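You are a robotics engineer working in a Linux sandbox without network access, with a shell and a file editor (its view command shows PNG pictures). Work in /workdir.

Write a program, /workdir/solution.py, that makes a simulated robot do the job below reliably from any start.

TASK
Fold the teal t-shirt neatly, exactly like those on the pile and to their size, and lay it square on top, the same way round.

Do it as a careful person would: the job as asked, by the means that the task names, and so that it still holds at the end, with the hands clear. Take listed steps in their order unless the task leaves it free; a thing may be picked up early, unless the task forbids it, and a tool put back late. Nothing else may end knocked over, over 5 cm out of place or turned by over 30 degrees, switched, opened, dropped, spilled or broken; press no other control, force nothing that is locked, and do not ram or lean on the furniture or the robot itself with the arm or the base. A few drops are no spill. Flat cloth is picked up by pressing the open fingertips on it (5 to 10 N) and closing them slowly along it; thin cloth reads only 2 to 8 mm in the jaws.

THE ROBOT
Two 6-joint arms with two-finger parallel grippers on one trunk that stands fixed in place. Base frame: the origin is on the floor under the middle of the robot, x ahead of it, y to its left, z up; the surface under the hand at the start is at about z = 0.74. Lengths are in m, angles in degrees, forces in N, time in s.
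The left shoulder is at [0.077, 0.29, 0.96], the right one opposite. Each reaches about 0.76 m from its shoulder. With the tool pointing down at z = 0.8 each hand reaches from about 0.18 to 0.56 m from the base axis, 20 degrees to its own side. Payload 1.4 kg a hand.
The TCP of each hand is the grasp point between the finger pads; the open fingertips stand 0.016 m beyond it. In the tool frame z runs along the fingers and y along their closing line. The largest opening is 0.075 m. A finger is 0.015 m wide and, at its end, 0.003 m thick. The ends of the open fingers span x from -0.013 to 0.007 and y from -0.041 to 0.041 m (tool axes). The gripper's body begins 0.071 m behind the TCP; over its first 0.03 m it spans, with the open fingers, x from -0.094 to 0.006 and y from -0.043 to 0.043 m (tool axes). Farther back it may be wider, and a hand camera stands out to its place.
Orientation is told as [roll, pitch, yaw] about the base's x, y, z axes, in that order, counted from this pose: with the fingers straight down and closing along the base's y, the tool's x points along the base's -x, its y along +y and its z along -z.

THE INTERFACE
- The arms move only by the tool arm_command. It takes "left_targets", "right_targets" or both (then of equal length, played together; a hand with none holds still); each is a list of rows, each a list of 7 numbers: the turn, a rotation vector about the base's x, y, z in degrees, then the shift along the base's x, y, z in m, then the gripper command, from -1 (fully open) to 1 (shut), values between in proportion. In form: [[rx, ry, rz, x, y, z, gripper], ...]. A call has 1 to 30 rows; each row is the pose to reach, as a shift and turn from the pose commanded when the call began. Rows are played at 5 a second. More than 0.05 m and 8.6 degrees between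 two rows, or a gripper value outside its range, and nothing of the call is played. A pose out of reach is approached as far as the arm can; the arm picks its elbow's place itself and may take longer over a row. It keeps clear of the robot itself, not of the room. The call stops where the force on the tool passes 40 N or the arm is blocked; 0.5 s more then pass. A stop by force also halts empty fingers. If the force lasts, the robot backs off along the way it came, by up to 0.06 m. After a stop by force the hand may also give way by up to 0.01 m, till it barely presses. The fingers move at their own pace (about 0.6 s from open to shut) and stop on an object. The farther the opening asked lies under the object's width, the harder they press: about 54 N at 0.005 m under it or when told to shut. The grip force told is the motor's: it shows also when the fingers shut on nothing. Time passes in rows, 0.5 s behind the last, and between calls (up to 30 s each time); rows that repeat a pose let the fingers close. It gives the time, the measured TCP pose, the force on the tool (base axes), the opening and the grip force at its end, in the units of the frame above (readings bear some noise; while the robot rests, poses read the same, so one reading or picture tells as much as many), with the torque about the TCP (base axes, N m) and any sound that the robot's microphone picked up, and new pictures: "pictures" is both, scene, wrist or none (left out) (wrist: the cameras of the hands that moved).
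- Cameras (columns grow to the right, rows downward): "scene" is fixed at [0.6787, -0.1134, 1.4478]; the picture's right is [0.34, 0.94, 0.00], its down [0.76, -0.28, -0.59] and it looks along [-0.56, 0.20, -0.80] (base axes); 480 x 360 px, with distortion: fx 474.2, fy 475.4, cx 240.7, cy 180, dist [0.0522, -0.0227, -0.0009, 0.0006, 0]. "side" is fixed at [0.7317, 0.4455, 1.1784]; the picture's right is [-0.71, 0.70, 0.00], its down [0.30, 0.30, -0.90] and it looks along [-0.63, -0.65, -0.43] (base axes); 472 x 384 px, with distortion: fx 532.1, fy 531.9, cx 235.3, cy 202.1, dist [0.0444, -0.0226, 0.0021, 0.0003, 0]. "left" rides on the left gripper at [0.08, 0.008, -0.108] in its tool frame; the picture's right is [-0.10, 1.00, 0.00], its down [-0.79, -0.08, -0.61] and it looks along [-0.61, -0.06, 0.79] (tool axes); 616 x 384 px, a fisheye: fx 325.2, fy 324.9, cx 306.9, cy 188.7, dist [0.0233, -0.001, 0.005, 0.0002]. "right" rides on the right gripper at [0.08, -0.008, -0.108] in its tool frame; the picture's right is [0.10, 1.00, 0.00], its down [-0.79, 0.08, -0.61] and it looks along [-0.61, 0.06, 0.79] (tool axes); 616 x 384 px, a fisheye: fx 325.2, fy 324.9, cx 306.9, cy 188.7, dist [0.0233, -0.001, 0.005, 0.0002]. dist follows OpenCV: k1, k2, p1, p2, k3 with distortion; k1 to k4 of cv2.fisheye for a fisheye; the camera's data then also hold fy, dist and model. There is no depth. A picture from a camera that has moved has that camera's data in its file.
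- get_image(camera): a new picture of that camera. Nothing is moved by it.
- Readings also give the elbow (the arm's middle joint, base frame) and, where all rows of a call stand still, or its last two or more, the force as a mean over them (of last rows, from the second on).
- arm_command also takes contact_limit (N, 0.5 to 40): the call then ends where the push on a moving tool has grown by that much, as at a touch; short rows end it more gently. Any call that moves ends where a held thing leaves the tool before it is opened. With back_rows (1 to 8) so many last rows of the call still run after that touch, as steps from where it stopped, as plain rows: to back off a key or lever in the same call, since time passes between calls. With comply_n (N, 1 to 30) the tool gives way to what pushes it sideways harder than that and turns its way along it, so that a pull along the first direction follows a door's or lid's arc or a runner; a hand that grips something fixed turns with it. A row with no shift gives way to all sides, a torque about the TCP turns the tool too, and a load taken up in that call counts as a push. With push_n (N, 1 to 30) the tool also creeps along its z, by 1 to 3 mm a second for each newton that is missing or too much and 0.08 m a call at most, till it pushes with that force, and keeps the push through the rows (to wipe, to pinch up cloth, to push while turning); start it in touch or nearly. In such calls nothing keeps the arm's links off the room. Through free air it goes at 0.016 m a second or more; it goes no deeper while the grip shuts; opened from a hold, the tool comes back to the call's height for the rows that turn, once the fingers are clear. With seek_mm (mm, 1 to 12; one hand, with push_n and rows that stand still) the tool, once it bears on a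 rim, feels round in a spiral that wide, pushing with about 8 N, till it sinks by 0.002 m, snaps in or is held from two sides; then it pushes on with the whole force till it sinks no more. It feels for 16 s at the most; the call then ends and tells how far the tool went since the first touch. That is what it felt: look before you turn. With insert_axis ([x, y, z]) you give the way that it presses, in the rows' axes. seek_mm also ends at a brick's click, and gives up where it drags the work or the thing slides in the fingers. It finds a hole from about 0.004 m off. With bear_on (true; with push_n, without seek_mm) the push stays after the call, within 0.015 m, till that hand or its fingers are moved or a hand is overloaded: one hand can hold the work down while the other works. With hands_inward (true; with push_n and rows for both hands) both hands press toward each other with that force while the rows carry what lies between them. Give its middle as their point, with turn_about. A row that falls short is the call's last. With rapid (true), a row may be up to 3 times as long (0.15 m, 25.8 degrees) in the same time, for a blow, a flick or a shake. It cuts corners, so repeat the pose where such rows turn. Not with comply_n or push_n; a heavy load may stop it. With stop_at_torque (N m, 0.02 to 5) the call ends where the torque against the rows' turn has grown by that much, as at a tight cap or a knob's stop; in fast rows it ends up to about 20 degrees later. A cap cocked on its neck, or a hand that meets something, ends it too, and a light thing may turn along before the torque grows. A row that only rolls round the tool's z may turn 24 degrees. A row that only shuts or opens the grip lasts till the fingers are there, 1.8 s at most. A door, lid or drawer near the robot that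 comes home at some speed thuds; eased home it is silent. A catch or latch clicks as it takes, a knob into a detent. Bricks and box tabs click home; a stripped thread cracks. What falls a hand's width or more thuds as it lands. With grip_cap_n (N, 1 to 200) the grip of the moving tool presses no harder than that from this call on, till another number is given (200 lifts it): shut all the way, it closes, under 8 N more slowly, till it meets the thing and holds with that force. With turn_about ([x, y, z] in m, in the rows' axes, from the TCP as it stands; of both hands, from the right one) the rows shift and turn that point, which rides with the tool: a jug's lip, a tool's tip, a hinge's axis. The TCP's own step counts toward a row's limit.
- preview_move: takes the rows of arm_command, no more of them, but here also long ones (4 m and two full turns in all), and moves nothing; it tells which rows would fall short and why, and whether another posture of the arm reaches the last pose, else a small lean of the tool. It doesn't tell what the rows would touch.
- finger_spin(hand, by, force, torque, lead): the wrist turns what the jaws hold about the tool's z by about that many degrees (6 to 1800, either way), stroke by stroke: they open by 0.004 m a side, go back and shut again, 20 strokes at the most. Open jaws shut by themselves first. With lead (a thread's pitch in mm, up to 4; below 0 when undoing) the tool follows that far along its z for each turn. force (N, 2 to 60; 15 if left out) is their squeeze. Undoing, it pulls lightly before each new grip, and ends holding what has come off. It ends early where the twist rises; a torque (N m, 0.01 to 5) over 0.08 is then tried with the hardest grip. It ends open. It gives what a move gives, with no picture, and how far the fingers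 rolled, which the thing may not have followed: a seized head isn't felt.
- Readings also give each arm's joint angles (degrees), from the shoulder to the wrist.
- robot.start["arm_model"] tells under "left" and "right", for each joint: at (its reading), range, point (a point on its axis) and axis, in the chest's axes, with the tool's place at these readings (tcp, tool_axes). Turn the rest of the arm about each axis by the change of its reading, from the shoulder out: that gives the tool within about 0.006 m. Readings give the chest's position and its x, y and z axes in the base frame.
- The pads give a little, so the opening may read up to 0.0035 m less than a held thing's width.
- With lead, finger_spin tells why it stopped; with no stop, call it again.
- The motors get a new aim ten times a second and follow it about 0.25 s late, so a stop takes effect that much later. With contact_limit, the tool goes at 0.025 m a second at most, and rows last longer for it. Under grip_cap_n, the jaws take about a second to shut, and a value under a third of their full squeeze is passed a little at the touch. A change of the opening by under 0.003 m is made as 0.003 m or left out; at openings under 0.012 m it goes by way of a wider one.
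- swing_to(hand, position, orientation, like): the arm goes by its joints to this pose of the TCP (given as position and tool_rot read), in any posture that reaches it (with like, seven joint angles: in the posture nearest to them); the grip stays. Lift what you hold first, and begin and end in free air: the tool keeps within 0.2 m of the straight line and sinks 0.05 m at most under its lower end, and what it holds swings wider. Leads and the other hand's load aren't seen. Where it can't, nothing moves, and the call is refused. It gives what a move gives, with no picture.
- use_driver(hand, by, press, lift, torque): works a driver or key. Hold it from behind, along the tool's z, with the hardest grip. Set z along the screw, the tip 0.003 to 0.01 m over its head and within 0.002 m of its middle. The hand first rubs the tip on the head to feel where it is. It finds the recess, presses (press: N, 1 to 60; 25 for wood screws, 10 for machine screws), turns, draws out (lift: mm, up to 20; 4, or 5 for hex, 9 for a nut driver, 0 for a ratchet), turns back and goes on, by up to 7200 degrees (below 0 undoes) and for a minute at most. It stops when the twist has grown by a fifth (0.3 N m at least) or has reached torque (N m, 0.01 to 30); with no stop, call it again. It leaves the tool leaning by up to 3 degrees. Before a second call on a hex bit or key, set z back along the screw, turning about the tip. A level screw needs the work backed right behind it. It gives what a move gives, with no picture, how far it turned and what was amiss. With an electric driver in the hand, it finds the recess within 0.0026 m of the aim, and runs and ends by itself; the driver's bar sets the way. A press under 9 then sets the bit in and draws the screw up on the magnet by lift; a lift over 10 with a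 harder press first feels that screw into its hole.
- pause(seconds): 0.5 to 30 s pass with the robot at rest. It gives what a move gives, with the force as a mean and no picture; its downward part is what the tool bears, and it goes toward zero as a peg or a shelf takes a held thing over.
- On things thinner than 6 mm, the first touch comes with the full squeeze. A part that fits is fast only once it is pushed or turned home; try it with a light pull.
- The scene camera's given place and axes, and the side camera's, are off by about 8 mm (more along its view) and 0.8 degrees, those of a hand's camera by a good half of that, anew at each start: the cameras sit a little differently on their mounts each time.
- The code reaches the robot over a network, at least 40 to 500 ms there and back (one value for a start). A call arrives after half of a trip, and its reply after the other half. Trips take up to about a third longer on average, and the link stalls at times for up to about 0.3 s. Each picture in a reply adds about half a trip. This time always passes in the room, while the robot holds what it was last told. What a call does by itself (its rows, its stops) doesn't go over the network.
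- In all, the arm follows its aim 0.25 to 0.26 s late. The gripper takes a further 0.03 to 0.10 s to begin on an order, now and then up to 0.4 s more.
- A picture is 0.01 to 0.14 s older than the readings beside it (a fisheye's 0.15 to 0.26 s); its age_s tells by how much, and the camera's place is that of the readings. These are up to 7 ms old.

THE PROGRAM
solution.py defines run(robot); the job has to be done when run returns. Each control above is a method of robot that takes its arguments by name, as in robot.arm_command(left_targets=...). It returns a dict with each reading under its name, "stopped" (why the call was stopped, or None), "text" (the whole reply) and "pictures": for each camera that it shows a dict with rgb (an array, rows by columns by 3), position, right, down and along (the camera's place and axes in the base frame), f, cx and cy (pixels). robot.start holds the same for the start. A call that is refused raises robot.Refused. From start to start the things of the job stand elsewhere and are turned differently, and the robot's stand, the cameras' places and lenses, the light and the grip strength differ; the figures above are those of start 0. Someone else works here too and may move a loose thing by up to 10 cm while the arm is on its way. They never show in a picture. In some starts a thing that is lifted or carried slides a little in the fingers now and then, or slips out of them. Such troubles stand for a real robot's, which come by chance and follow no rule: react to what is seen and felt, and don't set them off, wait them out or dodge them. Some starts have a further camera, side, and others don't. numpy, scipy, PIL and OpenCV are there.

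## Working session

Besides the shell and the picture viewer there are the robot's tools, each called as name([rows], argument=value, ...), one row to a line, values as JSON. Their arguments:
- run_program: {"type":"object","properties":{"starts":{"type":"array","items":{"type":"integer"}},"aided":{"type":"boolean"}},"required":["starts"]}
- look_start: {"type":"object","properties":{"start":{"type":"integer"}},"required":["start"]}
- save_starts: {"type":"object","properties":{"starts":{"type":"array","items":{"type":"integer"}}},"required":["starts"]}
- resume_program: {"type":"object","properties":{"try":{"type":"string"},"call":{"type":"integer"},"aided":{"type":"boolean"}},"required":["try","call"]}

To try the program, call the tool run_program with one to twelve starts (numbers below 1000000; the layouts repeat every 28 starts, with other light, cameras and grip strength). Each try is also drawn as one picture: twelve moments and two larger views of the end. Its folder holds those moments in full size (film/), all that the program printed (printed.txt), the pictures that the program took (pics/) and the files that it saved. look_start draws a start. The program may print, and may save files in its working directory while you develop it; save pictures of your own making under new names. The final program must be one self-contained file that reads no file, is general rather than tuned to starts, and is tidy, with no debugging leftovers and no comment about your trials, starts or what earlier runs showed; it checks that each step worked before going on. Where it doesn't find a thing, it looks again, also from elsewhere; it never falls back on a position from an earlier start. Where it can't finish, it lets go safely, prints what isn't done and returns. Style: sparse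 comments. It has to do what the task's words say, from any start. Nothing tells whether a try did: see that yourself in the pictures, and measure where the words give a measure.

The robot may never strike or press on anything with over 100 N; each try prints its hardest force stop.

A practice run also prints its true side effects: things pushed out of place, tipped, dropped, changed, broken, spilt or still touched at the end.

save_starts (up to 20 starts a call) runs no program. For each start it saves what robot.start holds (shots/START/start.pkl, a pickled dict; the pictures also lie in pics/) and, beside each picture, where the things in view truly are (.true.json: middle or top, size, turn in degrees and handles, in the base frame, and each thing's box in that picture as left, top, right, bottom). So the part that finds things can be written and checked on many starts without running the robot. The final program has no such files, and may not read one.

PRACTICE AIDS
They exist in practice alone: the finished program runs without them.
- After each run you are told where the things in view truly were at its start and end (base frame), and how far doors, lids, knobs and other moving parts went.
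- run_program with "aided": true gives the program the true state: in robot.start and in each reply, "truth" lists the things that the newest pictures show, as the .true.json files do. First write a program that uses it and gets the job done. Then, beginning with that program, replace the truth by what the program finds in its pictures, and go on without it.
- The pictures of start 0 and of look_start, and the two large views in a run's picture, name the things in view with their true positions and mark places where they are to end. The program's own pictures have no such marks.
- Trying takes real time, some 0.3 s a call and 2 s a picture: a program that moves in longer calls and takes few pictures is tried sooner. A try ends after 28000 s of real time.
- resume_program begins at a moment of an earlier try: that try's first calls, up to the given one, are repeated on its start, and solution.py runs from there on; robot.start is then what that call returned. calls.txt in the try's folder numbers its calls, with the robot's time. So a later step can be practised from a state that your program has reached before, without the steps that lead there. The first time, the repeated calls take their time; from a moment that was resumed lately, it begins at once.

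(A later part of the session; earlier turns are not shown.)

```bash
cd /workdir; sed -n 830,1229p solution.py
```

```text
    def at(points):
        return places[:, None] + Frame(0, 0, angle).world(points)

    border = np.vstack([np.linspace(a, b, 12) for a, b in zip(HAND_ROOM, np.roll(HAND_ROOM, -1, 0))])
    beside = np.abs(pile.frame.local(at(border)) - [pile.size[0] / 2, 0]) - pile.size / 2
    room = ((np.linalg.norm(np.maximum(beside, 0), axis=2).min(1) > 0.03 - slack)
            & (table.depth(at(PATTERN)).min(1) > 0.025 - slack)
            & (at([[0.04, 0.075], [0.04, -0.075]])[..., 0].min(1) > NEAREST_PINCH + 0.012 - slack))
    cost = 0.01 * angle ** 2
    for hand, side in SIDE.items():
        spots = at(np.array([CUFF, [CUFF[0], -0.02], [0.37, 0.075]]) * [1, side])
        cost = cost + (np.maximum(np.linalg.norm(spots - robot.arms[hand].points[0, :2], axis=2) - 0.47, 0) ** 2).sum(1)
    return np.where(room, cost, np.inf)


def best_place(robot, table, pile, shirt):
    """A frame with room to fold in, within easy reach and not far from the shirt."""
    places = Frame(0, 0, 0).grid(np.arange(0.2, 0.42, 0.005), np.arange(-0.25, 0.25, 0.01), 0)[..., :2].reshape(-1, 2)
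    best = np.inf, None
    for angle in np.radians(np.arange(-20, 21, 2)):
        way = places + Frame(0, 0, angle).world([0.22, 0]) - shirt.frame.world([0.22, 0])
        costs = (strain(robot, table, pile, places, angle) + 0.12 * np.linalg.norm(way, axis=1)
                 + 0.04 * abs(wrap(angle - shirt.frame.angle)))
        if costs.min() < best[0]:
            best = costs.min(), Frame(*places[costs.argmin()], angle)
    if best[1] is None:
        raise Unfinished("there is no room to fold the shirt")
    return best


def touching(robot, hand, frame, u, v, yaw=0, least=0):
    """A pose with both fingertips on the cloth that leans no more than it takes to get there; None if out of reach."""
    poses = (Aim(frame.at(u, v, TABLE + 0.001 + 0.005 * np.sin(np.radians(lean))), frame.tool(yaw, lean))
             for lean in range(least, 43, 3))
    return next((aim for aim in poses if robot.reaches(hand, aim)), None)


def each(aims, shift=0.0, rows=1, **changes):
    return {**{hand: aim.but(shift, **changes) for hand, aim in aims.items()}, "rows": rows}


def hovering(robot, aims):
    return {hand: robot.near(hand, aim.but(0.07 * UP)) for hand, aim in aims.items()}


def approach(robot, shirt, aims):
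    """Brings the hands over their aims; False if the shirt is no longer under them."""
    return robot.travel(hovering(robot, aims)) and shirt.still_there(robot.views(*aims))


def handholds(robot, shirt, goal):
    """Spots for the left and right hand from which the shirt is drawn to the goal with the least cloth pushed ahead."""
    cloth = Frame(0, 0, 0).grid(np.arange(0.01, 0.44, 0.02), np.arange(-0.25, 0.26, 0.02), 0)
    cloth = cloth[covered(cloth, shirt.shape)][:, :2]
    way = shirt.frame.local(goal.world(cloth)) - cloth
    way /= np.linalg.norm(way, axis=1)[:, None] + 1e-9
    friction = np.r_[way.mean(0), (cloth[:, 0] * way[:, 1] - cloth[:, 1] * way[:, 0]).mean()]

    def pushed(pair):
        (a, b), (c, d) = pair
        pulls = (np.linalg.pinv([[1, 0, 1, 0], [0, 1, 0, 1], [-b, a, -d, c]]) @ friction).reshape(2, 2)
        sizes = np.linalg.norm(pulls, axis=1) + 1e-9
        ahead = pair + np.arange(0, 0.5, 0.01)[:, None, None] * pulls / sizes[:, None]
        return sizes @ (covered(ahead, shirt.shape).sum(0) + 5)

    @functools.cache
    def poses(hand, u, v):
        return [f.at(u, v)[0] > NEAREST_PINCH and touching(robot, hand, f, u, v) for f in (shirt.frame, goal)]

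    pairs = [np.array([[a, 0.11], [b, -0.11]]) for a, b in itertools.product((0.04, 0.08, 0.14, 0.22, 0.29, 0.36), repeat=2)]
    for pair in sorted(pairs, key=pushed):
        start, end = (dict(zip(HANDS, aims)) for aims in zip(*(poses(hand, *spot) for hand, spot in zip(HANDS, pair))))
        if all([*start.values(), *end.values()]):
            return pair, start, end
    raise Unfinished("the shirt lies out of reach")


def slide(robot, shirt, goal):
    """Presses the shirt with both open hands and slides it to a frame; False if it was no longer under them."""
    spots, start, end = handholds(robot, shirt, goal)
    apart = (spots - spots.mean(0)) / np.linalg.norm(spots[0] - spots[1])
    taut = {hand: end[hand].but(goal.axes[:, :2] @ (0.008 * out)) for hand, out in zip(HANDS, apart)}
    if not approach(robot, shirt, start):
        return False
    robot.move(each(start, 0.007 * UP, 2), each(start, rows=2, press=5), {},
               each(taut, rows=int(shirt.frame.gap(goal, spots) / 0.015) + 2, press=5), {})
    now = {hand: robot.aims[hand].but(press=0) for hand in HANDS}
    robot.move(each(now, 0.005 * UP, 2), each(now, 0.08 * UP))
    return True


# ---------------------------------------------------------------- folding

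def pinch(robot, shirt, aims, outward, span, force=6):
    """Presses one finger of each hand on its aim and draws the other up to it from outward; False if any holds nothing."""
    wide = {hand: aim.but(outward[hand] * span / 2, opening=span) for hand, aim in aims.items()}
    shut = {hand: aim.but(outward[hand] * 0.002, opening=0) for hand, aim in aims.items()}
    if not approach(robot, shirt, wide):
        return False
    done = robot.move(each(wide, 0.006 * UP, 3), each(wide, rows=2, press=force), {}, each(shut, rows=4, press=force), {"rows": 2})
    if done and all(robot.holds(hand) for hand in aims):
        return True
    robot.move(each(wide, rows=3), each(wide, 0.08 * UP))
    return False


def swing(robot, starts, ends, height, rows, fullness):
    """Carries the pinches over in an arc."""
    legs = []
    for t in np.linspace(0, 1, rows + 1)[1:]:
        k = (t + (1 - np.cos(t * np.pi)) / 2) / 2
        legs.append({})
        for hand, start in starts.items():
            aim = start.toward(ends[hand], k).but(opening=0)
            rise = (ends[hand].tip[2] - start.tip[2]) * (min(1, 3.5 * t) - k)
            legs[-1][hand] = aim.but(UP * (rise + height * abs(np.sin(t * np.pi)) ** fullness))
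    return robot.move(*legs, pace=0.048)


def let_go(robot, onward, sweep, opening, lift=0.08):
    """Opens the pinches and strokes their tufts flat with the trailing finger."""
    aims = {hand: robot.aims[hand].but(opening=opening, press=0) for hand in onward}
    for shift, up, rows in ((opening / 2 - 0.002, 0, 2), (sweep, 0, 3), (sweep - 0.01, lift, 3)):
        yield {**{hand: aim.but(onward[hand] * shift + up * UP) for hand, aim in aims.items()}, "rows": rows}


def fold_side(robot, shirt, pile, hand):
    """Takes a sleeve by its cuff and lays that side of the shirt over the back."""
    side, frame = SIDE[hand], shirt.frame
    outward = side * frame.axes[:, 1]
    start = touching(robot, hand, frame, CUFF[0], side * CUFF[1])
    if start is None:
        raise Unfinished(f"the {hand} hand cannot reach the sleeve")
    crease, height = pile.width / 2 + 0.007, 0.018 if shirt.stage == "flat" else 0.032
    end = start.but(tip=frame.at(CUFF[0] + 0.008, side * (2 * crease - CUFF[1]), TABLE + height))
    for sweep in (0.045, 0.03, 0.01):
        farthest = robot.stretched(hand, end.but(-outward * sweep))
        if farthest:
            break
    else:
        raise Unfinished(f"the {hand} hand cannot reach across the shirt")
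    if pinch(robot, shirt, {hand: start}, {hand: outward}, 0.044):
        swing(robot, {hand: start}, {hand: end.but(axes=farthest.axes)}, 0.035, 10, 0.6)
        if robot.opening(hand) < 0.00175:  # so thin a pinch holds only the cuff's edge and leaves the sleeve longer
            slack = min(0.02, sweep - 0.01)
            robot.move({hand: robot.aims[hand].but(-outward * slack), "rows": 2})
            sweep -= slack
        robot.move(*let_go(robot, {hand: -outward}, sweep, 0.02))


def fold_hem(robot, shirt, pile):
    """Takes the hem in both hands and lays it on the shoulders."""
    frame, (hem, low, high, _) = shirt.frame, shirt.sizes
    onward, bite = frame.axes[:, 0], 0.04
    crease = NECK - pile.length - 0.005
    starts, ends = {}, {}
    for hand, side in SIDE.items():
        starts[hand] = touching(robot, hand, frame, hem + bite, side * (low - 0.018), -90 * side, 33)
        if starts[hand] is None:
            raise Unfinished(f"the {hand} hand cannot reach the hem")
        ends[hand] = starts[hand].but(tip=frame.at(2 * crease - hem - bite - 0.036, side * (high - 0.02), TABLE + 0.027))
        tilts = (ends[hand].tilted(-frame.axes[:, 1], tilt) for tilt in range(0, 50, 3))
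        ends[hand] = next((aim for aim in tilts if robot.reaches(hand, aim.but(0.04 * onward))), None)
        if ends[hand] is None:
            raise Unfinished(f"the {hand} hand cannot reach the shoulders")
    if pinch(robot, shirt, starts, dict.fromkeys(HANDS, -onward), bite + 0.014, 5):
        swing(robot, starts, ends, 0.12, 14, 0.7)
        robot.move(*let_go(robot, dict.fromkeys(HANDS, onward), 0.04, 0.03))
        return Shirt("packet", frame, (crease, low, high, 0))
    return shirt


# ---------------------------------------------------------------- onto the pile

# Ways of the held edge: distance toward the collar, height and the tool's tilt.
FLIP_LIFT = ((.04, .03, 10), (.01, .13, 5))
FLIP_DRAPE = ((.24, .235, 5), (.23, .19, 10), (.19, .12, 20), (.13, .06, 20), (.07, .035, 20), (.025, .02, 15))
CARRY_LIFT = ((.04, .03, 35), (.05, .10, 60), (.07, .2, 65), (.09, .29, 65))
CARRY_DRAPE = ((.28, .24, 60), (.265, .19, 60), (.205, .11, 55), (.13, .06, 45), (.07, .035, 40), (.025, .02, 35))
CARRY_LEAVE = ((.01, .02, 35), (-.015, .02, 35), (-.005, .12, 25))
NEAREST_TIP = 0.2


def shove_path(robot, shirt, hand, goal):
    """Poses of the open hand on the packet's middle on its way to a goal; None if out of reach."""
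    way, spin = goal.middle - shirt.middle, goal.frame.angle - shirt.frame.angle
    frames = [shirt.placed(shirt.middle + t * way, shirt.frame.angle + t * spin).frame for t in np.linspace(0, 1, 7)]
    best = np.inf, None
    for yaw in range(-180, 180, 15):
        ends = [touching(robot, hand, frame, shirt.centre, 0, yaw) for frame in frames[::6]]
        path = [None] if None in ends else [touching(robot, hand, frame, shirt.centre, 0, yaw) for frame in frames]
        if None not in path:
            rolls = np.array([robot.arms[hand].solve(aim.tcp, aim.axes)[0][5] for aim in path])
            if np.abs(np.diff(rolls)).max() < 1.5:
                best = min(best, (max(aim.axes[2, 2] for aim in path) + 0.1 * np.abs(rolls).max(), path), key=lambda pair: pair[0])
    return best[1]


def shove(robot, shirt, hand, goal):
    """Presses the packet with one open hand and slides and turns it toward a goal; gives it as it should then lie."""
    spin = wrap(goal.frame.angle - shirt.frame.angle)
    spins = sorted((spin, spin - 2 * np.pi * np.sign(spin)), key=abs)[:1 + (abs(spin) > 2.5)]
    easy = np.array([0.37, 0.01 * SIDE[hand], TABLE])
    halts = [(goal.middle, angle) for angle in spins] + [(easy, angle) for angle in spins + [spin / 2, 0]]
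    for middle, angle in halts:
        goal = shirt.placed(middle, shirt.frame.angle + angle)
        path = shove_path(robot, shirt, hand, goal)
        if path:
            break
    else:
        raise Unfinished("the folded shirt lies out of reach")
    path = [aim.but(0.008 * UP, press=3) for aim in path]
    if not approach(robot, shirt, {hand: path[0].but(press=0)}):
        return shirt
    robot.move({hand: path[0].but(0.02 * UP, press=0), "rows": 2}, {hand: path[0], "rows": 3}, {},
               *[{hand: aim} for aim in path[1:]], {}, pace=0.02)
    now = robot.aims[hand].but(press=0)
    robot.move({hand: now.but(0.01 * UP), "rows": 2}, {hand: robot.near(hand, now.but(0.09 * UP))})
    return goal


def take_edge(robot, shirt, frames, yaws, span, least, slant):
    """Grips the packet's edge at frames that point into it; False if a hand holds nothing."""
    behind, wide, shut = {}, {}, {}
    for hand, frame in frames.items():
        onward, across = frame.axes[:, 0], frame.axes[:, 1]
        for tilt, lean in itertools.product(range(slant, -1, -5), range(least, 43, 3)):
            closing = turn(-np.radians(tilt) * across) @ onward
            bite = 0.85 * span * closing @ onward
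            tool = Aim(frame.at(0, 0, CLOTH + 0.005 * np.sin(np.radians(lean))), frame.tool(yaws[hand], lean)).tilted(-across, tilt)
            if robot.reaches(hand, tool) and robot.reaches(hand, tool.but(onward * bite)):
                break
        else:
            raise OutOfReach(f"the {hand} hand cannot reach the folded edge")
        wide[hand], shut[hand] = tool.but(closing * span / 2 - 0.003 * onward, opening=span), tool.but(onward * bite, opening=0)
        behind[hand] = wide[hand].but(-0.012 * onward)
    if not approach(robot, shirt, behind):
        return False
    done = robot.move(each(behind, 0.008 * UP, 3), each(behind, rows=2, press=3), each(wide, rows=2, press=3), {},
                      each(shut, rows=5, press=3), {"rows": 2})
    if done and all(robot.holds(hand) for hand in frames):
        return True
    robot.move(each(wide, rows=3), each(behind, 0.1 * UP))
    return False


def trailing(robot, hand, frame, yaw, lean, u, z, wanted, floor=TABLE, spare=0.0):
    """A pose over a frame's axis that the hand reaches, tilted along that axis as near to the wanted angle as can be."""
    choices = sorted(itertools.product(range(-60, 71, 5), range(-40, 41, 5), (0, 0.01, 0.02, 0.03)),
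                     key=lambda c: abs(c[0] - wanted) + 2 * abs(c[1]) + 2000 * c[2])
    back = spare * (UP / 2 - frame.axes[:, 0])
    for tilt, more, rise in choices:
        aim = Aim(frame.at(u, 0, z + rise), frame.tool(yaw, lean + more), 0).tilted(-frame.axes[:, 1], tilt)
        if all(pose.clears_stand and robot.reaches(hand, pose, floor) for pose in (aim, aim.but(back))):
            return aim
    raise OutOfReach(f"the {hand} hand cannot reach {frame.at(u, 0, z).round(2)}")


def convey(robot, hands, *legs, pace=0.04):
    """Moves with the cloth in hand; where that fails it puts the cloth down and gives False."""
    if robot.move(*legs, pace=pace) and all(robot.holds(hand) for hand in hands):
        return True
    robot.release()
    return False


def turn_over(robot, shirt, goal):
    """Lifts the packet by its far, folded edge with both hands and lays it on its other face."""
    crease, inset = shirt.sizes[0], shirt.sizes[1] - 0.03
    frames = {hand: shirt.frame.moved(crease, -side * inset) for hand, side in SIDE.items()}
    ends = {hand: goal.frame.moved(crease, side * inset) for hand, side in SIDE.items()}
    legs = [{hand: trailing(robot, hand, frames[hand], 90 * side, 33, u, TABLE + z, tilt) for hand, side in SIDE.items()}
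            for u, z, tilt in FLIP_LIFT]
    legs += [{hand: trailing(robot, hand, ends[hand], -90 * side, 33, u, TABLE + z, tilt, spare=0.04 * (u < 0.05))
              for hand, side in SIDE.items()} for u, z, tilt in FLIP_DRAPE]
    if not (take_edge(robot, shirt, frames, {hand: 90 * side for hand, side in SIDE.items()}, 0.06, 33, 10)
            and convey(robot, HANDS, *legs)):
        return shirt
    robot.move(*let_go(robot, dict.fromkeys(HANDS, -goal.frame.axes[:, 0]), 0.035, 0.035))
    return goal


def drift(robot, shirt, frame, watcher):
    """How far aside and askew of a frame the packet has come down, as the free hand's camera shows it."""
    views = views_over(robot, frame.at(0.16, 0, TABLE + 0.02), watcher)
    robot.fly({watcher: resting(watcher)})
    crease, pinched = shirt.sizes[0], frame.moved(-0.1, 0).world(box(0.15, 0.4))
    fit = fit_shape(rims(views, shirt.level, pinched), both_sides, frame.moved(-crease, 0), shirt.sizes,
                    (0.001, 0.004, 0.004, 0.003), shirt.level - CLOTH)
    if fit is None:
        return 0.0, 0.0
    return frame.local(fit[0].at(crease, 0))[1], fit[0].angle - frame.angle


def carry(robot, shirt, pile, hand):
    """Lifts the packet by its folded edge and drapes it onto the pile, collar first; False if it did not get there."""
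    crease, collar = shirt.sizes[0], shirt.sizes[3]
    yaw = 90 if pile.frame.local(robot.arms[hand].points[0])[1] < 0 else -90
    aside = -np.sign(yaw) * 0.008  # the fingers widen to one side of their tips
    place = shirt.frame.moved(crease, 0, collar / (NECK - crease))

    def legs(way, frame, level):
        frame = frame.moved(0, aside)
        nearest = (NEAREST_TIP - frame.origin[0]) / frame.axes[0, 0]
        return [{hand: trailing(robot, hand, frame, yaw, 0, max(u, nearest), level + z, tilt, level)} for u, z, tilt in way]

    def lay(frame, level):
        drape = legs(CARRY_DRAPE, frame, level)
        return (convey(robot, [hand], *legs(CARRY_LIFT, place, TABLE), {"rows": 2})
                and convey(robot, [hand], drape[0], {"rows": 8}, pace=0.025)
                and convey(robot, [hand], *drape[1:], pace=0.049))

    if not (take_edge(robot, shirt, {hand: place.moved(0, aside)}, {hand: yaw}, 0.074, 0, 15) and lay(place, TABLE)):
        return False
    offset, skew = np.array(drift(robot, shirt, place, "left" if hand == "right" else "right")) * 0.85
    goal = pile.frame.moved((pile.size[0] - NECK + crease) / 2 - 0.003, -offset - 0.001, -skew - 0.016)
    if not lay(goal, pile.top):
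        return False
    robot.move(*[each(leg, rows=3, opening=0.035) for leg in legs(CARRY_LEAVE, goal, pile.top)])
    return True


def pat(robot, pile, hand):
    """Presses the shirt flat on the pile with the open fingertips."""
    for u, v in itertools.product((0.77, 0.46, 0.14), (0.16, -0.16)):
        aim = robot.stretched(hand, Aim(pile.frame.at(*pile.size * [u, v], pile.top + 0.01), pile.frame.tool()))
        if aim:
            above = robot.near(hand, aim.but(0.055 * UP))
            if not robot.move({hand: above}, {hand: aim.but(0.025 * UP)}, {hand: aim.but(press=4), "rows": 4}, {"rows": 2},
                              {hand: aim.but(0.01 * UP), "rows": 3}, {hand: above}):
                robot.move({hand: above})


def check_stack(robot, pile):
    """Raises Unfinished unless the print on top lies as the pile's own did, one shirt higher."""
    views = views_over(robot, pile.middle + 0.02 * UP)
    top = level_of(views, pile.middle)
    likeness, frame = pile.find_print(views, top)
    off = frame.gap(pile.frame, box(*pile.size))
    if top < pile.top + 0.012 or likeness < 0.45:
        raise Unfinished("the shirt does not lie smooth on top of the pile")
    if off > 0.03:
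        raise Unfinished(f"the shirt lies {off * 100:.0f} cm out of line with the pile")


def fold_and_stack(robot):
    frame, views = survey(robot)
    shirt = Shirt("flat", frame)
    pile = find_pile(robot, views, shirt.outline)
    table = Table(views, shirt.outline)
    hand, slides, awkward = side_of(pile.middle), 0, False
    side = SIDE[hand]
    front = next((x for x in np.arange(0.24, 0.3, 0.005) if table.depth(np.array([x, 0])) > 0), 0.24)
    for _ in range(18):
        shirt = locate(robot, pile, shirt)
        if shirt.stage == "flat":
            least, goal = best_place(robot, table, pile, shirt)
            if slides < 3 and strain(robot, table, pile, shirt.frame.origin[None, :2], shirt.frame.angle, 0.012)[0] > least + 0.015:
                if slide(robot, shirt, goal):
                    shirt, slides = Shirt("flat", goal), slides + 1
            else:
                fold_side(robot, shirt, pile, "left")
        elif shirt.stage == "one side":
            fold_side(robot, shirt, pile, "right")
        elif shirt.stage == "strip":
            shirt = fold_hem(robot, shirt, pile)
        else:
            face_down = shirt.placed([front + 0.11, 0.02 * side], side * np.radians(170))
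            face_up = shirt.placed([front + 0.16, 0.02 * side], -side * np.radians(32))
            goal, play = (face_up, 0.17) if shirt.turned else (face_down, 0.35)
            if awkward or not shirt.lies_like(goal, play):
                shirt, awkward = shove(robot, shirt, side_of(shirt.middle), goal), False
                continue
            try:
                if not shirt.turned:
                    shirt = turn_over(robot, shirt, face_up)
                    continue
                pile = (measure_pile(views_over(robot, pile.middle), pile.middle, shirt.outline)
                        or find_pile(robot, [], shirt.outline))
                if carry(robot, shirt, pile, hand):
                    pat(robot, pile, hand)
                    return check_stack(robot, pile)
            except OutOfReach:
                robot.release()
                awkward = True
    raise Unfinished("too many steps had to be repeated")


def run(robot):
    hands = Robot(robot)
    try:
        fold_and_stack(hands)
        print("The t-shirt lies folded on the pile.")
    except (Unfinished, robot.Refused) as trouble:
        print(f"The t-shirt is not folded and stacked as asked: {trouble}")
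    try:
        hands.release()
        hands.travel({hand: resting(hand) for hand in HANDS})
    except (Unfinished, robot.Refused) as trouble:
        print(f"The hands are not back at rest: {trouble}")
```

```bash
cd /workdir; ls runs | tail -8; ls runs/056* | head -30; cat dev/un.py; cat dev/meas.py; cat dev/ends.py
```

```text
056_start2056
056_start2057
056_start2058
056_start2059
056_start2060
056_start2061
056_start2062
056_start2063
runs/056_start2052:
calls.txt
film
film.png
pics
printed.txt
solution.py

runs/056_start2053:
calls.txt
film
film.png
pics
printed.txt
solution.py

runs/056_start2054:
calls.txt
film
film.png
pics
printed.txt
solution.py

runs/056_start2055:
calls.txt
film
film.png
pics
printed.txt
import sys,numpy as np
for l in sys.stdin:
    a=[float(x) for x in l.split()]
    if not a: continue
    n,m,k,p,y=int(a[0]),np.array(a[1:3]),np.array(a[3:5]),np.array(a[5:7]),np.radians(a[7]+90)
    R=np.array([[np.cos(y),np.sin(y)],[-np.sin(y),np.cos(y)]]);m,k=R@(m-p),R@(k-p)
    print(n,'middle',m.round(),'neck',k.round(),'heading %.0f'%np.degrees(np.arctan2(*(k-m)[::-1])))
import sys,glob,numpy as np,cv2
src=open('ends.py').read();exec(src[:src.index('ims=[]')])
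def mask(im):
    b,g,r=np.moveaxis(cv2.GaussianBlur(im.astype(np.float32),(0,0),1),2,0);m=np.uint8((g-r>.16*(g+r)+3)&(g>.85*b))
    m=cv2.morphologyEx(m,cv2.MORPH_OPEN,np.ones((3,3)))
    c=max(cv2.findContours(m,cv2.RETR_EXTERNAL,cv2.CHAIN_APPROX_NONE)[0],key=cv2.contourArea)[:,0]
    out=cv2.dilate(np.uint8(im.max(2)==0),np.ones((7,7)))
    e=[]
    for ax,s in((1,-1),(1,1),(0,-1),(0,1)):
        k=(s*c[:,ax]).argmax();e.append(s*c[k,ax])
    return np.array(e,float)
print('start  overhang over the pile: collar fold left right | size diff: length width (mm)')
for d in sorted(glob.glob(f'/workdir/runs/{R}_start*'),key=lambda d:int(d.split('start')[1])):
    n=int(d.split('start')[1]);pl=PL[n%28];F=sorted(glob.glob(d+'/pics/*_right.png'))
    D=np.array([mask(rect(a,pl,.813))-mask(rect(b,pl,.793)) for b,a in((F[-5],F[-2]),(F[-4],F[-1]))]);m=D.mean(0)
    print(n,m.round(),'|',round(m[0]+m[1]),round(m[2]+m[3]),'  views',D[0],D[1])
import sys,glob,json,re,os,cv2,numpy as np
R=sys.argv[1];PL={int(a):(float(b),float(c),float(d)) for a,b,c,d in re.findall(r'(\d+)\(([^,]+),([^,]+),([^)]+)\)',open('piles.txt').read())}
def rect(f,pl,z):
    c=json.load(open(f[:-3]+'json'));im=cv2.imread(f);a=np.radians(pl[2]+90)
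    u,v=np.meshgrid(np.arange(.16,-.16,-.001),np.arange(.14,-.14,-.001),indexing='ij')
    P=np.dstack([pl[0]+u*np.cos(a)-v*np.sin(a),pl[1]+u*np.sin(a)+v*np.cos(a),u*0+z])-c['position']
    L=P@np.array([c['right'],c['down'],c['along']]).T;r=np.linalg.norm(L[...,:2],axis=2);t=np.arctan2(r,L[...,2])
    k=t*np.polyval(np.r_[c['dist'][::-1],1],t*t)/r
    return cv2.remap(im,np.float32(L[...,0]*k*c['f']+c['cx']),np.float32(L[...,1]*k*c['fy']+c['cy']),cv2.INTER_LINEAR)
def outline(im):
    b,g,r=np.moveaxis(cv2.GaussianBlur(im.astype(np.float32),(0,0),1),2,0);m=np.uint8((g-r>.16*(g+r)+3)&(g>.85*b))
    m=cv2.morphologyEx(m,cv2.MORPH_OPEN,np.ones((3,3)))
    return cv2.convexHull(max(cv2.findContours(m,cv2.RETR_EXTERNAL,cv2.CHAIN_APPROX_NONE)[0],key=cv2.contourArea))
ims=[]
for d in sorted(glob.glob(f'/workdir/runs/{R}_start*'),key=lambda d:int(d.split('start')[1])):
    n=int(d.split('start')[1]);pl=PL[n%28];F=sorted(glob.glob(d+'/pics/*_right.png'));row=[]
    for b,a in((F[-5],F[-2]),(F[-4],F[-1])):
        A=rect(a,pl,.813);cv2.polylines(A,[outline(rect(b,pl,.793))],True,(0,0,255),1);row.append(A)
    im=np.hstack(row);cv2.putText(im,str(n),(3,18),0,.7,(0,0,255),2);ims.append(im)
while len(ims)%4: ims.append(ims[0]*0)
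cv2.imwrite('/tmp/g.png',np.vstack([np.hstack(ims[i:i+4]) for i in range(0,len(ims),4)]))
```

```bash
cd /workdir; cat runs/056_start2053/printed.txt; tail -32 runs/056_start2053/calls.txt | cut -c1-160; ls runs/056_start2053/pics | tail -20; ls runs/056_start2053/film
```

```text
The t-shirt is not folded and stacked as asked: the shirt lies 3 cm out of line with the pile
74 208.3 s arm_command
75 213.8 s arm_command
76 214.9 s arm_command
77 220.7 s arm_command
78 221.9 s arm_command
79 227.2 s arm_command
80 232.2 s arm_command
81 233.3 s arm_command
82 237.3 s arm_command
83 241.3 s arm_command
84 245.3 s arm_command
85 248.1 s arm_command
86 252.4 s arm_command
87 253.6 s arm_command
88 259.4 s arm_command
89 260.5 s arm_command
90 263.7 s arm_command
91 267.1 s arm_command
92 273.1 s arm_command
93 275.9 s arm_command
94 278.5 s arm_command
95 284.1 s arm_command
96 287.7 s arm_command
97 291.4 s arm_command
98 295.0 s arm_command
99 298.8 s arm_command
100 302.4 s arm_command
101 305.8 s arm_command
102 306.9 s arm_command
103 312.7 s arm_command
104 313.9 s arm_command
105 317.8 s arm_command
091_right.json
091_right.png
098_right.json
098_right.png
101_right.json
101_right.png
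103_right.json
103_right.png
106_right.json
106_right.png
109_right.json
109_right.png
117_left.json
117_left.png
119_left.json
119_left.png
135_right.json
135_right.png
138_right.json
138_right.png
00_0s.png
01_19s.png
02_38s.png
03_66s.png
04_86s.png
05_104s.png
06_124s.png
07_150s.png
08_182s.png
09_233s.png
10_278s.png
11_318s.png
```

View /workdir/runs/056_start2053/film.png

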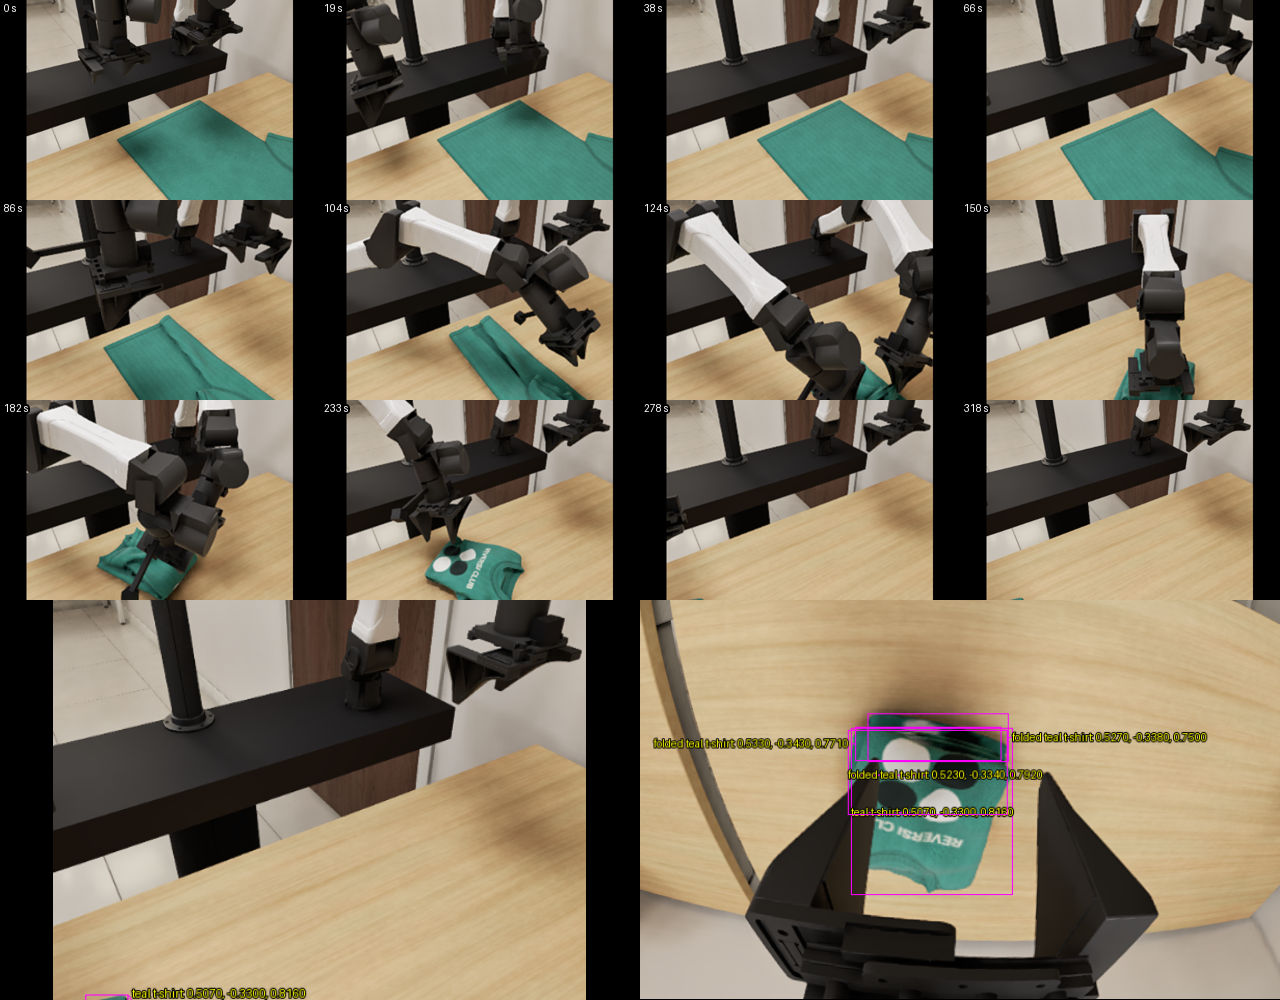

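```bash
cd /workdir/dev; cat replay.py | head -80; echo ------; cat skew.py | head -60; echo -----; cat laid.py | head -60
```

```text
import pickle,glob,sys,time
exec(''.join(open('/workdir/dev/'+n).read() for n in ('core.py','motion.py','survey.py','pile.py')))
np.set_printoptions(suppress=True,linewidth=200,precision=1)
def load(d):
    log=pickle.load(open(d+'/log.pkl','rb'));st=log[0][2];arms={h:Arm(st,h) for h in HANDS}
    R=[r for _,_,r in log if r.get('pictures')]
    mk=lambda rs:[View(r,arms[h]) for r in rs for h in HANDS if h in r['pictures']]
    V=mk(R[:6]);shirt,_=find_shape(V[:2],PATTERN,np.radians(np.arange(-30,30,6)))
    S=[(v,0,camera_over_shirt(v,shirt)) for v in V];(shirt,),w=calibrate(arms,[s for s in S if s[2]],[shirt])
    return log,arms,shirt,[mk([r]) for r in R]
def ptruth(log):
    t=max([t for _,_,r in log for t in r.get('truth') or [] if t['name'].startswith('folded')],key=lambda t:t['centre'][2])
    return Frame(*t['centre'][:2],np.radians(t['yaw']+90))
------
import glob,re,sys,numpy as np
A=[]
for R in sys.argv[1:]:
    for d in sorted(glob.glob(f'/workdir/runs/{R}_start*'),key=lambda d:int(d.split('start')[1])):
        T=open(d+'/trace.txt').read();row={}
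        for k,v in re.findall(r'TRUE (strip|packet|up) \S+ (\[\[.*\]\])',T):
            p=np.array(eval(v));x=(p[:2,1].mean()-p[4,1])*(-1 if k=='up' else 1);row.setdefault(k,x);row[k+'2']=x
        m=re.search(r'TRUE end top .* neck (\[.*?\]) cor .* own (\[\[.*?\]\])',T)
        if not m: continue
        r=[row.get(k,np.nan) for k in('strip','packet','packet2','up')]+[-(np.array(eval(m[2]))[:2,1].mean()-eval(m[1])[1])];A.append(r)
        if len(sys.argv)<3: print(d.split('start')[1],np.round(r))
A=np.array(A);print(np.nanmean(A,0).round(1),np.nanstd(A,0).round(1));D=np.diff(A);print(np.nanmean(D,0).round(1),np.nanstd(D,0).round(1))
-----
import sys,re,pickle,cv2,glob,numpy as np
def note(*a):pass
exec(''.join(open('/workdir/dev/'+n).read() for n in ('core.py','motion.py','pile.py','survey.py')))
np.set_printoptions(suppress=True,linewidth=200,precision=1)
def load(d):
    L=pickle.load(open(d+'/log.pkl','rb'));n=0;arms={h:Arm(L[0][2],h) for h in HANDS}
    for h,e in pickle.load(open(d+'/errors.pkl','rb')): arms[h].errors=e
    T=open(d+'/trace.txt').read();o,a,size,top=re.search(r'PILEF (\[.*?\]) (\S+) (\[.*?\]) (\S+)',T).groups();at={}
    for l in T.split('\n'):
        if l[:1]=='#': n=int(l[1:].split()[0])
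        if l.startswith('> SPY'): at[l.split()[2]]=n
        if l.startswith('> pile'): at['pile']=n
    def view(n,h='right'):
        m=n
        while h+'_joint angles' not in L[m][2]: m-=1
        return View({**L[m][2],'pictures':L[n][2]['pictures']},arms[h])
    pv=[view(i) for i in range(at['pile']+1) if 'right' in (L[i][2].get('pictures') or {})][-2:]
    return Pile(Frame(*eval(o),float(a)),np.array(eval(size)),float(top),pv),view,at,T,L
def rect(view,frame,z,u0,u1,half,res=0.00125,lines=()):
    g=frame.grid(np.arange(u1,u0,-res),np.arange(half,-half,-res),z);im=view.sample(view.rgb,g).astype(np.uint8)[:,:,::-1].copy()
    for l in lines: cv2.polylines(im,[np.int32(np.c_[half-l[:,1],u1-l[:,0]]/res)],True,(0,0,255),1)
    return im
if __name__=='__main__':
  ims=[]
  for d in sorted(glob.glob(f'/workdir/runs/{sys.argv[1]}_start*'),key=lambda d:int(d.split('start')[1])):
    pile,view,at,T,L=load(d);v=view(at['laid'])
    im=np.hstack([cv2.resize(v.rgb[:,:,::-1],(410,256),interpolation=cv2.INTER_AREA),rect(v,pile.frame,pile.top+.03,-.04,.28,.14,lines=[box(*pile.size)])[:256]])
    cv2.putText(im,d.split('start')[1],(3,18),0,0.7,(0,0,255),2);ims.append(im)
  cv2.imwrite('/tmp/a.png',np.vstack([np.hstack(ims[i:i+3]) for i in range(0,len(ims),3)]))
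```

```bash
cd /workdir/dev; ls -lt old | head -50; cat b.sh; cat final.py; cat hooks.py | head -150
```

```text
total 672
-rw-r--r-- 1 agent agent 60873 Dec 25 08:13 final_055.py
-rw-r--r-- 1 agent agent 60280 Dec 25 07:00 final_051.py
-rw-r--r-- 1 agent agent 22584 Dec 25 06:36 job_050.py
-rw-r--r-- 1 agent agent 22560 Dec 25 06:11 job_049.py
-rw-r--r-- 1 agent agent 23406 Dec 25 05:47 job_048.py
-rw-r--r-- 1 agent agent 59488 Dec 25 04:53 final_046.py
-rw-r--r-- 1 agent agent 22354 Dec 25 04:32 job_045.py
-rw-r--r-- 1 agent agent 22223 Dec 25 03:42 job_042.py
-rw-r--r-- 1 agent agent 21021 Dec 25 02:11 job_038.py
-rw-r--r-- 1 agent agent 20958 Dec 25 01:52 job_037.py
-rw-r--r-- 1 agent agent 18678 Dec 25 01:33 job_035.py
-rw-r--r-- 1 agent agent  1492 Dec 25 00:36 alt_030.py
-rw-r--r-- 1 agent agent 20078 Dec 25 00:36 job_030.py
-rw-r--r-- 1 agent agent 19860 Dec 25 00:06 job_028.py
-rw-r--r-- 1 agent agent  5156 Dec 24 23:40 survey_026.py
-rw-r--r-- 1 agent agent 19965 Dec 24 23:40 job_026.py
-rw-r--r-- 1 agent agent  2156 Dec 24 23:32 alt_026.py
-rw-r--r-- 1 agent agent  2814 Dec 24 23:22 alt_025.py
-rw-r--r-- 1 agent agent  2723 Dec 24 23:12 alt_024.py
-rw-r--r-- 1 agent agent 19770 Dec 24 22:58 job_023.py
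-rw-r--r-- 1 agent agent 18545 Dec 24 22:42 job_022.py
-rw-r--r-- 1 agent agent 15033 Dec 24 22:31 job_021.py
-rw-r--r-- 1 agent agent 14419 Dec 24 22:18 job_020.py
-rw-r--r-- 1 agent agent   953 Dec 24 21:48 t8.py
-rw-r--r-- 1 agent agent  1579 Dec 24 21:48 t7.py
-rw-r--r-- 1 agent agent   832 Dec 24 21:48 t6.py
-rw-r--r-- 1 agent agent  1455 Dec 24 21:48 t5.py
-rw-r--r-- 1 agent agent  2048 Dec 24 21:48 t4.py
-rw-r--r-- 1 agent agent  1802 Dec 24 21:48 t3.py
-rw-r--r-- 1 agent agent  2525 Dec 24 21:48 t2.py
-rw-r--r-- 1 agent agent   490 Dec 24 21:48 t1.py
-rw-r--r-- 1 agent agent  1317 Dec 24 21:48 survey.py
-rw-r--r-- 1 agent agent  1457 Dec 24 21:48 seg.py
-rw-r--r-- 1 agent agent   984 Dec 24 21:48 reach.py
-rw-r--r-- 1 agent agent  5368 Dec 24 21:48 motion.py
-rw-r--r-- 1 agent agent   579 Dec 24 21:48 mk.py
-rw-r--r-- 1 agent agent  1082 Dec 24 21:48 lib.py
-rw-r--r-- 1 agent agent  1452 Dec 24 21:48 kin.py
-rw-r--r-- 1 agent agent   823 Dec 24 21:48 grid.py
-rw-r--r-- 1 agent agent  1987 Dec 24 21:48 e9.py
-rw-r--r-- 1 agent agent   965 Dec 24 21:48 e8.py
-rw-r--r-- 1 agent agent  3059 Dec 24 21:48 e7.py
-rw-r--r-- 1 agent agent  1158 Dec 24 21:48 e6.py
-rw-r--r-- 1 agent agent  3305 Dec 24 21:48 e5.py
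-rw-r--r-- 1 agent agent  2696 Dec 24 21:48 e4.py
-rw-r--r-- 1 agent agent  2646 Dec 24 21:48 e3.py
-rw-r--r-- 1 agent agent  1603 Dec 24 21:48 e2.py
-rw-r--r-- 1 agent agent   945 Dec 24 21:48 e10.py
-rw-r--r-- 1 agent agent  1152 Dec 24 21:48 e1.py
cd /workdir/dev; python3 mk.py core.py motion.py pile.py survey.py job.py devlog.py hooks.py var.py
import re,subprocess
src=''.join(open('/workdir/dev/'+n).read() for n in ('core.py','motion.py','pile.py','survey.py','job.py'))
src=''.join(l for l in src.splitlines(True) if not l.rstrip().endswith('# dev'))
assert 'P.get' not in src and 'note(' not in src
compile(src,'s','exec');open('/workdir/solution.py','w').write(src)
print(len(src.splitlines()),'lines; longest',max(map(len,src.splitlines())))
for n in re.findall(r'^\s*(?:def|class) (\w+)',src,re.M)+re.findall(r'^\s*([A-Z_]+) =',src,re.M):
    if len(re.findall(r'\b'+n+r'\b',src))<2: print('unused',n)

P={};RAW=[];SHOTS={}
def note(*a): RAW[0].say('>',*a)
def rect(view,frame,z,u0,u1,half,res=0.00125,lines=()):
    g=frame.grid(np.arange(u1,u0,-res),np.arange(half,-half,-res),z);im=view.sample(view.rgb,g).astype(np.uint8)[:,:,::-1].copy()
    for l in lines: cv2.polylines(im,[np.int32(np.c_[half-l[:,1],u1-l[:,0]]/res)],True,(0,0,255),1)
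    return im
def picture(views,shirt,frame):
    st=shirt.stage if shirt else 'none';f=shirt.frame if shirt else frame;z=shirt.level+0.004*(1+2*(st=='packet')) if shirt else CLOTH;L=[shirt.shape] if shirt else []
    u0,half={'packet':(0.16,0.14),'strip':(-0.04,0.14)}.get(st,(-0.04,0.3));res=0.001 if st=='packet' else 0.0016
    a,b=(rect(v,f,z,u0,0.47,half,res,L) for v in views);k=a.shape[1]//2;im=np.hstack([a[:,:k],b[:,k:]]) if st!='packet' else a
    if st=='packet': st=('up' if shirt.face_up(views) else 'packet')
    SHOTS[st+('+' if st in SHOTS else '')]=im;t=RAW[0].truth()
    if t and st in('strip','packet','up'): note('TRUE',st,t['top_z'],(f.local(np.array(t['own_corners']+[t['neck']]))*1e3).round().astype(int).tolist())
def eye(robot,h,p,target,lean):
    p=np.array(p);return robot.near(h,Aim(p,turn(np.arctan2(*(target-p)[1::-1])*UP)@orientation(0,-lean,0)))
def snapu(robot,h,name):
    r=robot.robot.get_image(camera=h);SHOTS[name]=r['pictures'][h]['rgb'][::-1,::-1,::-1][60:,128:488].copy()
def spy(robot,hand,frame,name):
    if not P.get('spy'): return True
    r=robot.robot.get_image(camera=hand);t=RAW[0].truth();w=robot.where(hand);L=lambda p:(frame.local(np.array(p))*1e3).round().astype(int).tolist()
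    c=frame.local(np.array(t['corners']))*1e3;z=np.array(t['corners'])[:,2];o=np.argsort(c[:,0]-(1e4*z if name=='hang' else 0));a,b=(c[k][np.argsort(c[k][:,1])] for k in(o[:2],o[2:]))
    note('SPY',name,'tip',L(w.tip),'w',round(robot.opening(hand)*1e3,1),'c',L(t['centre']),'neck',L(t['neck']),'fold',a.mean(0).round(),'sh',b.mean(0).round(),'rot',[int(np.degrees(np.arctan2(k[0,0]-k[1,0],k[1,1]-k[0,1])).round()) for k in(a,b)],'wid',[int(k[1,1]-k[0,1]) for k in(a,b)])
    return True
def ending(robot,pile,views):
    h=side_of(pile.middle)
    B=[box(*pile.size)];SHOTS['end']=np.hstack([rect(v,pile.frame,pile.top+0.02,-0.05,0.26,0.14,0.001,B) for v in views[:P.get('nv',1)]])
    m=pile.middle;robot.fly({h:robot.near(h,Aim([0.3,-0.5,1.05],TOOL_DOWN))})
    robot.fly({'left':eye(robot,'left',[m[0]+0.02,max(m[1]+0.24,-0.17),0.87],m,42)});snapu(robot,'left','side')
    t=RAW[0].truth()
    if t:
        p=max([t for _,_,r in RAW[0].log for t in r.get('truth') or [] if t['name'].startswith('folded')][::-1],key=lambda t:t['centre'][2])
        f=Frame(*p['centre'][:2],np.radians(p['yaw']+90));L=lambda k:(f.local(np.array(t[k]))*1e3).round().astype(int).tolist()
        note('PILEF',pile.frame.origin[:2].tolist(),pile.frame.angle,pile.size.tolist(),pile.top);note('PILE err',(f.local(pile.middle)*1e3).round(),np.degrees(wrap(pile.frame.angle-f.angle)).round(1),(pile.size*1e3).round(),round(pile.top,3))
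        note('TRUE end top',t['top_z'],'c',L('centre'),'neck',L('neck'),'cor',L('corners'),'own',L('own_corners'),t['lies_open'],'moved',(f.local(np.array(max([t for t in RAW[0].start['truth']+RAW[0].log[17][2].get('truth',[]) if t['name'].startswith('folded')],key=lambda t:t['centre'][2])['centre']))*-1e3).round())
def state(robot,pile,name):
    v=views_over(robot,pile.middle+0.02*UP);t=RAW[0].truth();L=lambda k:(pile.frame.local(np.array(t[k]))*1e3).round().astype(int).tolist()
    SHOTS[name]=rect(v[1],pile.frame,pile.top+0.02,-0.05,0.26,0.14,0.001,[box(*pile.size)]);c=np.array(L('corners'));o=np.argsort(c[:,0])
    note('STATE',name,'top',round(t['top_z']*1e3-802),'mid z',round(t['centre'][2]*1e3-802),L('centre'),L('neck'),'w',[int(abs(c[k[0],1]-c[k[1],1])) for k in(o[:2],o[2:])],'len',int(c[o[2:],0].mean()-c[o[:2],0].mean()),t['lies_open'])
    robot.travel({'right':robot.near('right',Aim(pile.frame.at(.1,0,pile.top+.1),pile.frame.tool(0,0)))})
def sheet():
    ims=[SHOTS[k] for k in P.get('show') or ('strip','packet','packet+','up','up+','ready','end','side') if k in SHOTS]
    if ims: cv2.imwrite('sheet.png',np.hstack([cv2.resize(i,(int(i.shape[1]*260/i.shape[0]),260),interpolation=cv2.INTER_AREA) for i in ims]))
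def experiment(raw):
    RAW.append(raw);P.update(VARIANTS.get(None,{}));P.update(VARIANTS.get(number(raw),{}))
    robot=Robot(raw)
    try: fold_and_stack(robot)
    finally: sheet();_pickle.dump([(h,a.errors) for h,a in robot.arms.items()],open('errors.pkl','wb'))
```

```bash
cd /workdir; ls runs | sed 's/_start.*//' | uniq -c | tr '\n' ';'; for r in $(ls runs | sed 's/_start.*//' | uniq | tail -32); do d=$(ls -d runs/${r}_* | head -1); echo "$r $(ls -d runs/${r}_* | wc -l) $(grep -o '^def [a-z_]*' $d/solution.py | sed 's/def //' | tail -14 | tr '\n' ' ' | cut -c1-170)"; done
```

```text
      1 002;      1 004;      1 005;      3 006;      4 007;      4 008;      4 009;     12 011;     12 012;      6 013;      6 014;      6 015;      6 016;     10 017;     10 018;      6 019;      6 020;      6 021;      6 022;      6 023;     10 024;      6 025;      7 026;      6 027;      8 028;      8 029;      9 030;     12 031;      4 032;     12 034;     12 035;      1 036;     12 037;     12 038;      8 039;     12 040;     12 041;     12 042;     12 043;     10 044;     12 045;     12 046;     12 047;     12 048;     12 049;     12 050;     12 051;     12 052;      4 053;     10 054;     12 055;     12 056;024 10 layout topview tr run note rect picture eye snapu hanging ending sheet experiment number 
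025 6 layout topview tr run note rect picture eye snapu hanging ending sheet experiment number 
026 7 layout topview tr run note rect picture eye snapu hanging ending sheet experiment number 
027 6 layout topview tr run note rect picture eye snapu hanging ending sheet experiment number 
028 8 layout topview tr run note rect picture eye snapu hanging ending sheet experiment number 
029 8 layout topview tr run note rect picture eye snapu hanging ending sheet experiment number 
030 9 layout topview tr run note rect picture eye snapu hanging ending sheet experiment number 
031 12 layout topview tr run note rect picture eye snapu hanging ending sheet experiment number 
032 4 tr run note rect picture eye snapu hanging ending sheet experiment piles experiment number 
034 12 layout topview tr run note rect picture eye snapu hanging ending sheet experiment number 
035 12 topview tr run note rect picture eye snapu hanging hold ending sheet experiment number 
036 1 tr run note rect picture eye snapu hanging hold ending sheet experiment experiment number 
037 12 topview tr run note rect picture eye snapu hanging hold ending sheet experiment number 
038 12 layout topview tr run note rect picture eye snapu spy ending sheet experiment number 
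039 8 layout topview tr run note rect picture eye snapu spy ending sheet experiment number 
040 12 layout topview tr run note rect picture eye snapu spy ending sheet experiment number 
041 12 layout topview tr run note rect picture eye snapu spy ending sheet experiment number 
042 12 layout topview tr run note rect picture eye snapu spy ending sheet experiment number 
043 12 layout topview tr run note rect picture eye snapu spy ending sheet experiment number 
044 10 layout topview tr run note rect picture eye snapu spy ending sheet experiment number 
045 12 layout topview tr run note rect picture eye snapu spy ending sheet experiment number 
046 12 let_go fold_side fold_hem shove_path shove take_edge trailing convey turn_over drift carry check_stack fold_and_stack run 
047 12 topview tr run note rect picture eye snapu spy ending state sheet experiment number 
048 12 topview tr run note rect picture eye snapu spy ending state sheet experiment number 
049 12 topview tr run note rect picture eye snapu spy ending state sheet experiment number 
050 12 topview tr run note rect picture eye snapu spy ending state sheet experiment number 
051 12 fold_side fold_hem shove_path shove take_edge trailing convey turn_over drift carry pat check_stack fold_and_stack run 
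052 12 fold_side fold_hem shove_path shove take_edge trailing convey turn_over drift carry pat check_stack fold_and_stack run 
053 4 topview tr run note rect picture eye snapu spy ending state sheet experiment number 
054 10 topview tr run note rect picture eye snapu spy ending state sheet experiment number 
055 12 fold_side fold_hem shove_path shove take_edge trailing convey turn_over drift carry pat check_stack fold_and_stack run 
056 12 fold_side fold_hem shove_path shove take_edge trailing convey turn_over drift carry pat check_stack fold_and_stack run 
```

```bash
cd /workdir; grep -n "dev$" dev/job.py | cut -c1-190; for r in 043 044 045 047 048 049 050 054; do echo $r $(cat runs/${r}_*/trace.txt | grep -c 'SPY'); done; grep -h '^>' runs/045_start*/trace.txt | head -24 | cut -c1-220; cat dev/var.py
```

```text
92:    note("slide", spots.ravel(), (shirt.frame.local(goal.origin) * 1e3).round(), np.degrees(goal.angle - shirt.frame.angle).round())  # dev
154:    note("side", hand, sweep, farthest.axes[2, 2].round(2))  # dev
159:            note("THIN", hand)  # dev
226:    note("shove", (middle * 1e3).round(), np.degrees(angle).round(), [int(np.degrees(np.arccos(min(1, -a.axes[2, 2])))) for a in path])  # dev
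252:        note("pick", hand, tilt, lean)  # dev
308:    SHOTS["reh"] = np.hstack([rect(v, frame, shirt.level + .01, -0.04, 0.27, 0.14, 0.001, [frame.local(fit[0].world(both_sides(*fit[1])))]) for v in views[:P.get("nr", 1)]])  # dev
309:    note("DRIFT", (frame.local(fit[0].at(crease, 0)) * 1e3).round(), np.degrees(fit[0].angle - frame.angle).round(1), (fit[1] * 1e3).round(), (np.array(shirt.sizes) * 1e3).round())  # de
327:        note("tilts", yaw, [int(np.degrees(np.arcsin(a[hand].axes[:, 2] @ frame.axes[:, 0])).round()) for a in drape])  # dev
357:    ending(robot, pile, views)  # dev
360:    note("CHECK", round(likeness, 2), round(top - pile.top, 3), (pile.frame.local(frame.at(pile.size[0] / 2, 0)) * 1e3 - [pile.size[0] * 500, 0]).round(), np.degrees(frame.angle - pile.f
375:    note("front", front)  # dev
378:        note("SHIRT", shirt.stage, (shirt.middle[:2] * 1e3).round(), np.degrees(shirt.frame.angle).round(1), (np.array(shirt.sizes) * 1e3).round())  # dev
379:        if shirt.stage == P.get("stop"):  # dev
380:            return  # dev
409:                note("AWKWARD")  # dev
043 0
044 0
045 0
047 0
048 0
049 0
050 0
054 0
> calibration [0.7 2.1 1.8 0.7 2.  1.2 4.  3.2 8.3 2.1 1.3]
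> pile 0.8290415528667006 0.796 [0.2099 0.1808]
> front 0.24
> stages [('flat', 0), ('one side', 188), ('strip', 526), ('packet', 865)]
> SHIRT flat [488.  72.] 11.6 []
> slide [ 0.22  0.11  0.04 -0.11] [-15.  96.] -14.0
> still 0.0
> stages [('flat', 0), ('one side', 190), ('strip', 638), ('packet', 870)]
> SHIRT flat [459. 105.] -2.4 []
> side left 0.045 -0.9
> still 0.0
> stages [('flat', 331), ('one side', 0), ('strip', 146), ('packet', 468)]
> SHIRT one side [460. 113.] -1.6 [80. 89.]
> side right 0.045 -0.59
> still 0.0
> stages [('one side', 350), ('strip', 0), ('packet', 249)]
> TRUE strip 0.771 [[16, -68], [19, 67], [349, -13], [339, 38], [431, 1]]
> SHIRT strip [462. 103.] -4.0 [ 5. 82. 89. -1.]
> still 0.0
> stages [('packet', 0)]
> ink 0.0
> TRUE packet 0.783 [[405, -52], [400, 56], [350, -10], [342, 41], [433, 4]]
> ink 0.0
> SHIRT packet [560.  92.] -5.2 [222.  81.  87.   1.]
VARIANTS={None:{'nv':1,'show':('packet','up','end')}}
```

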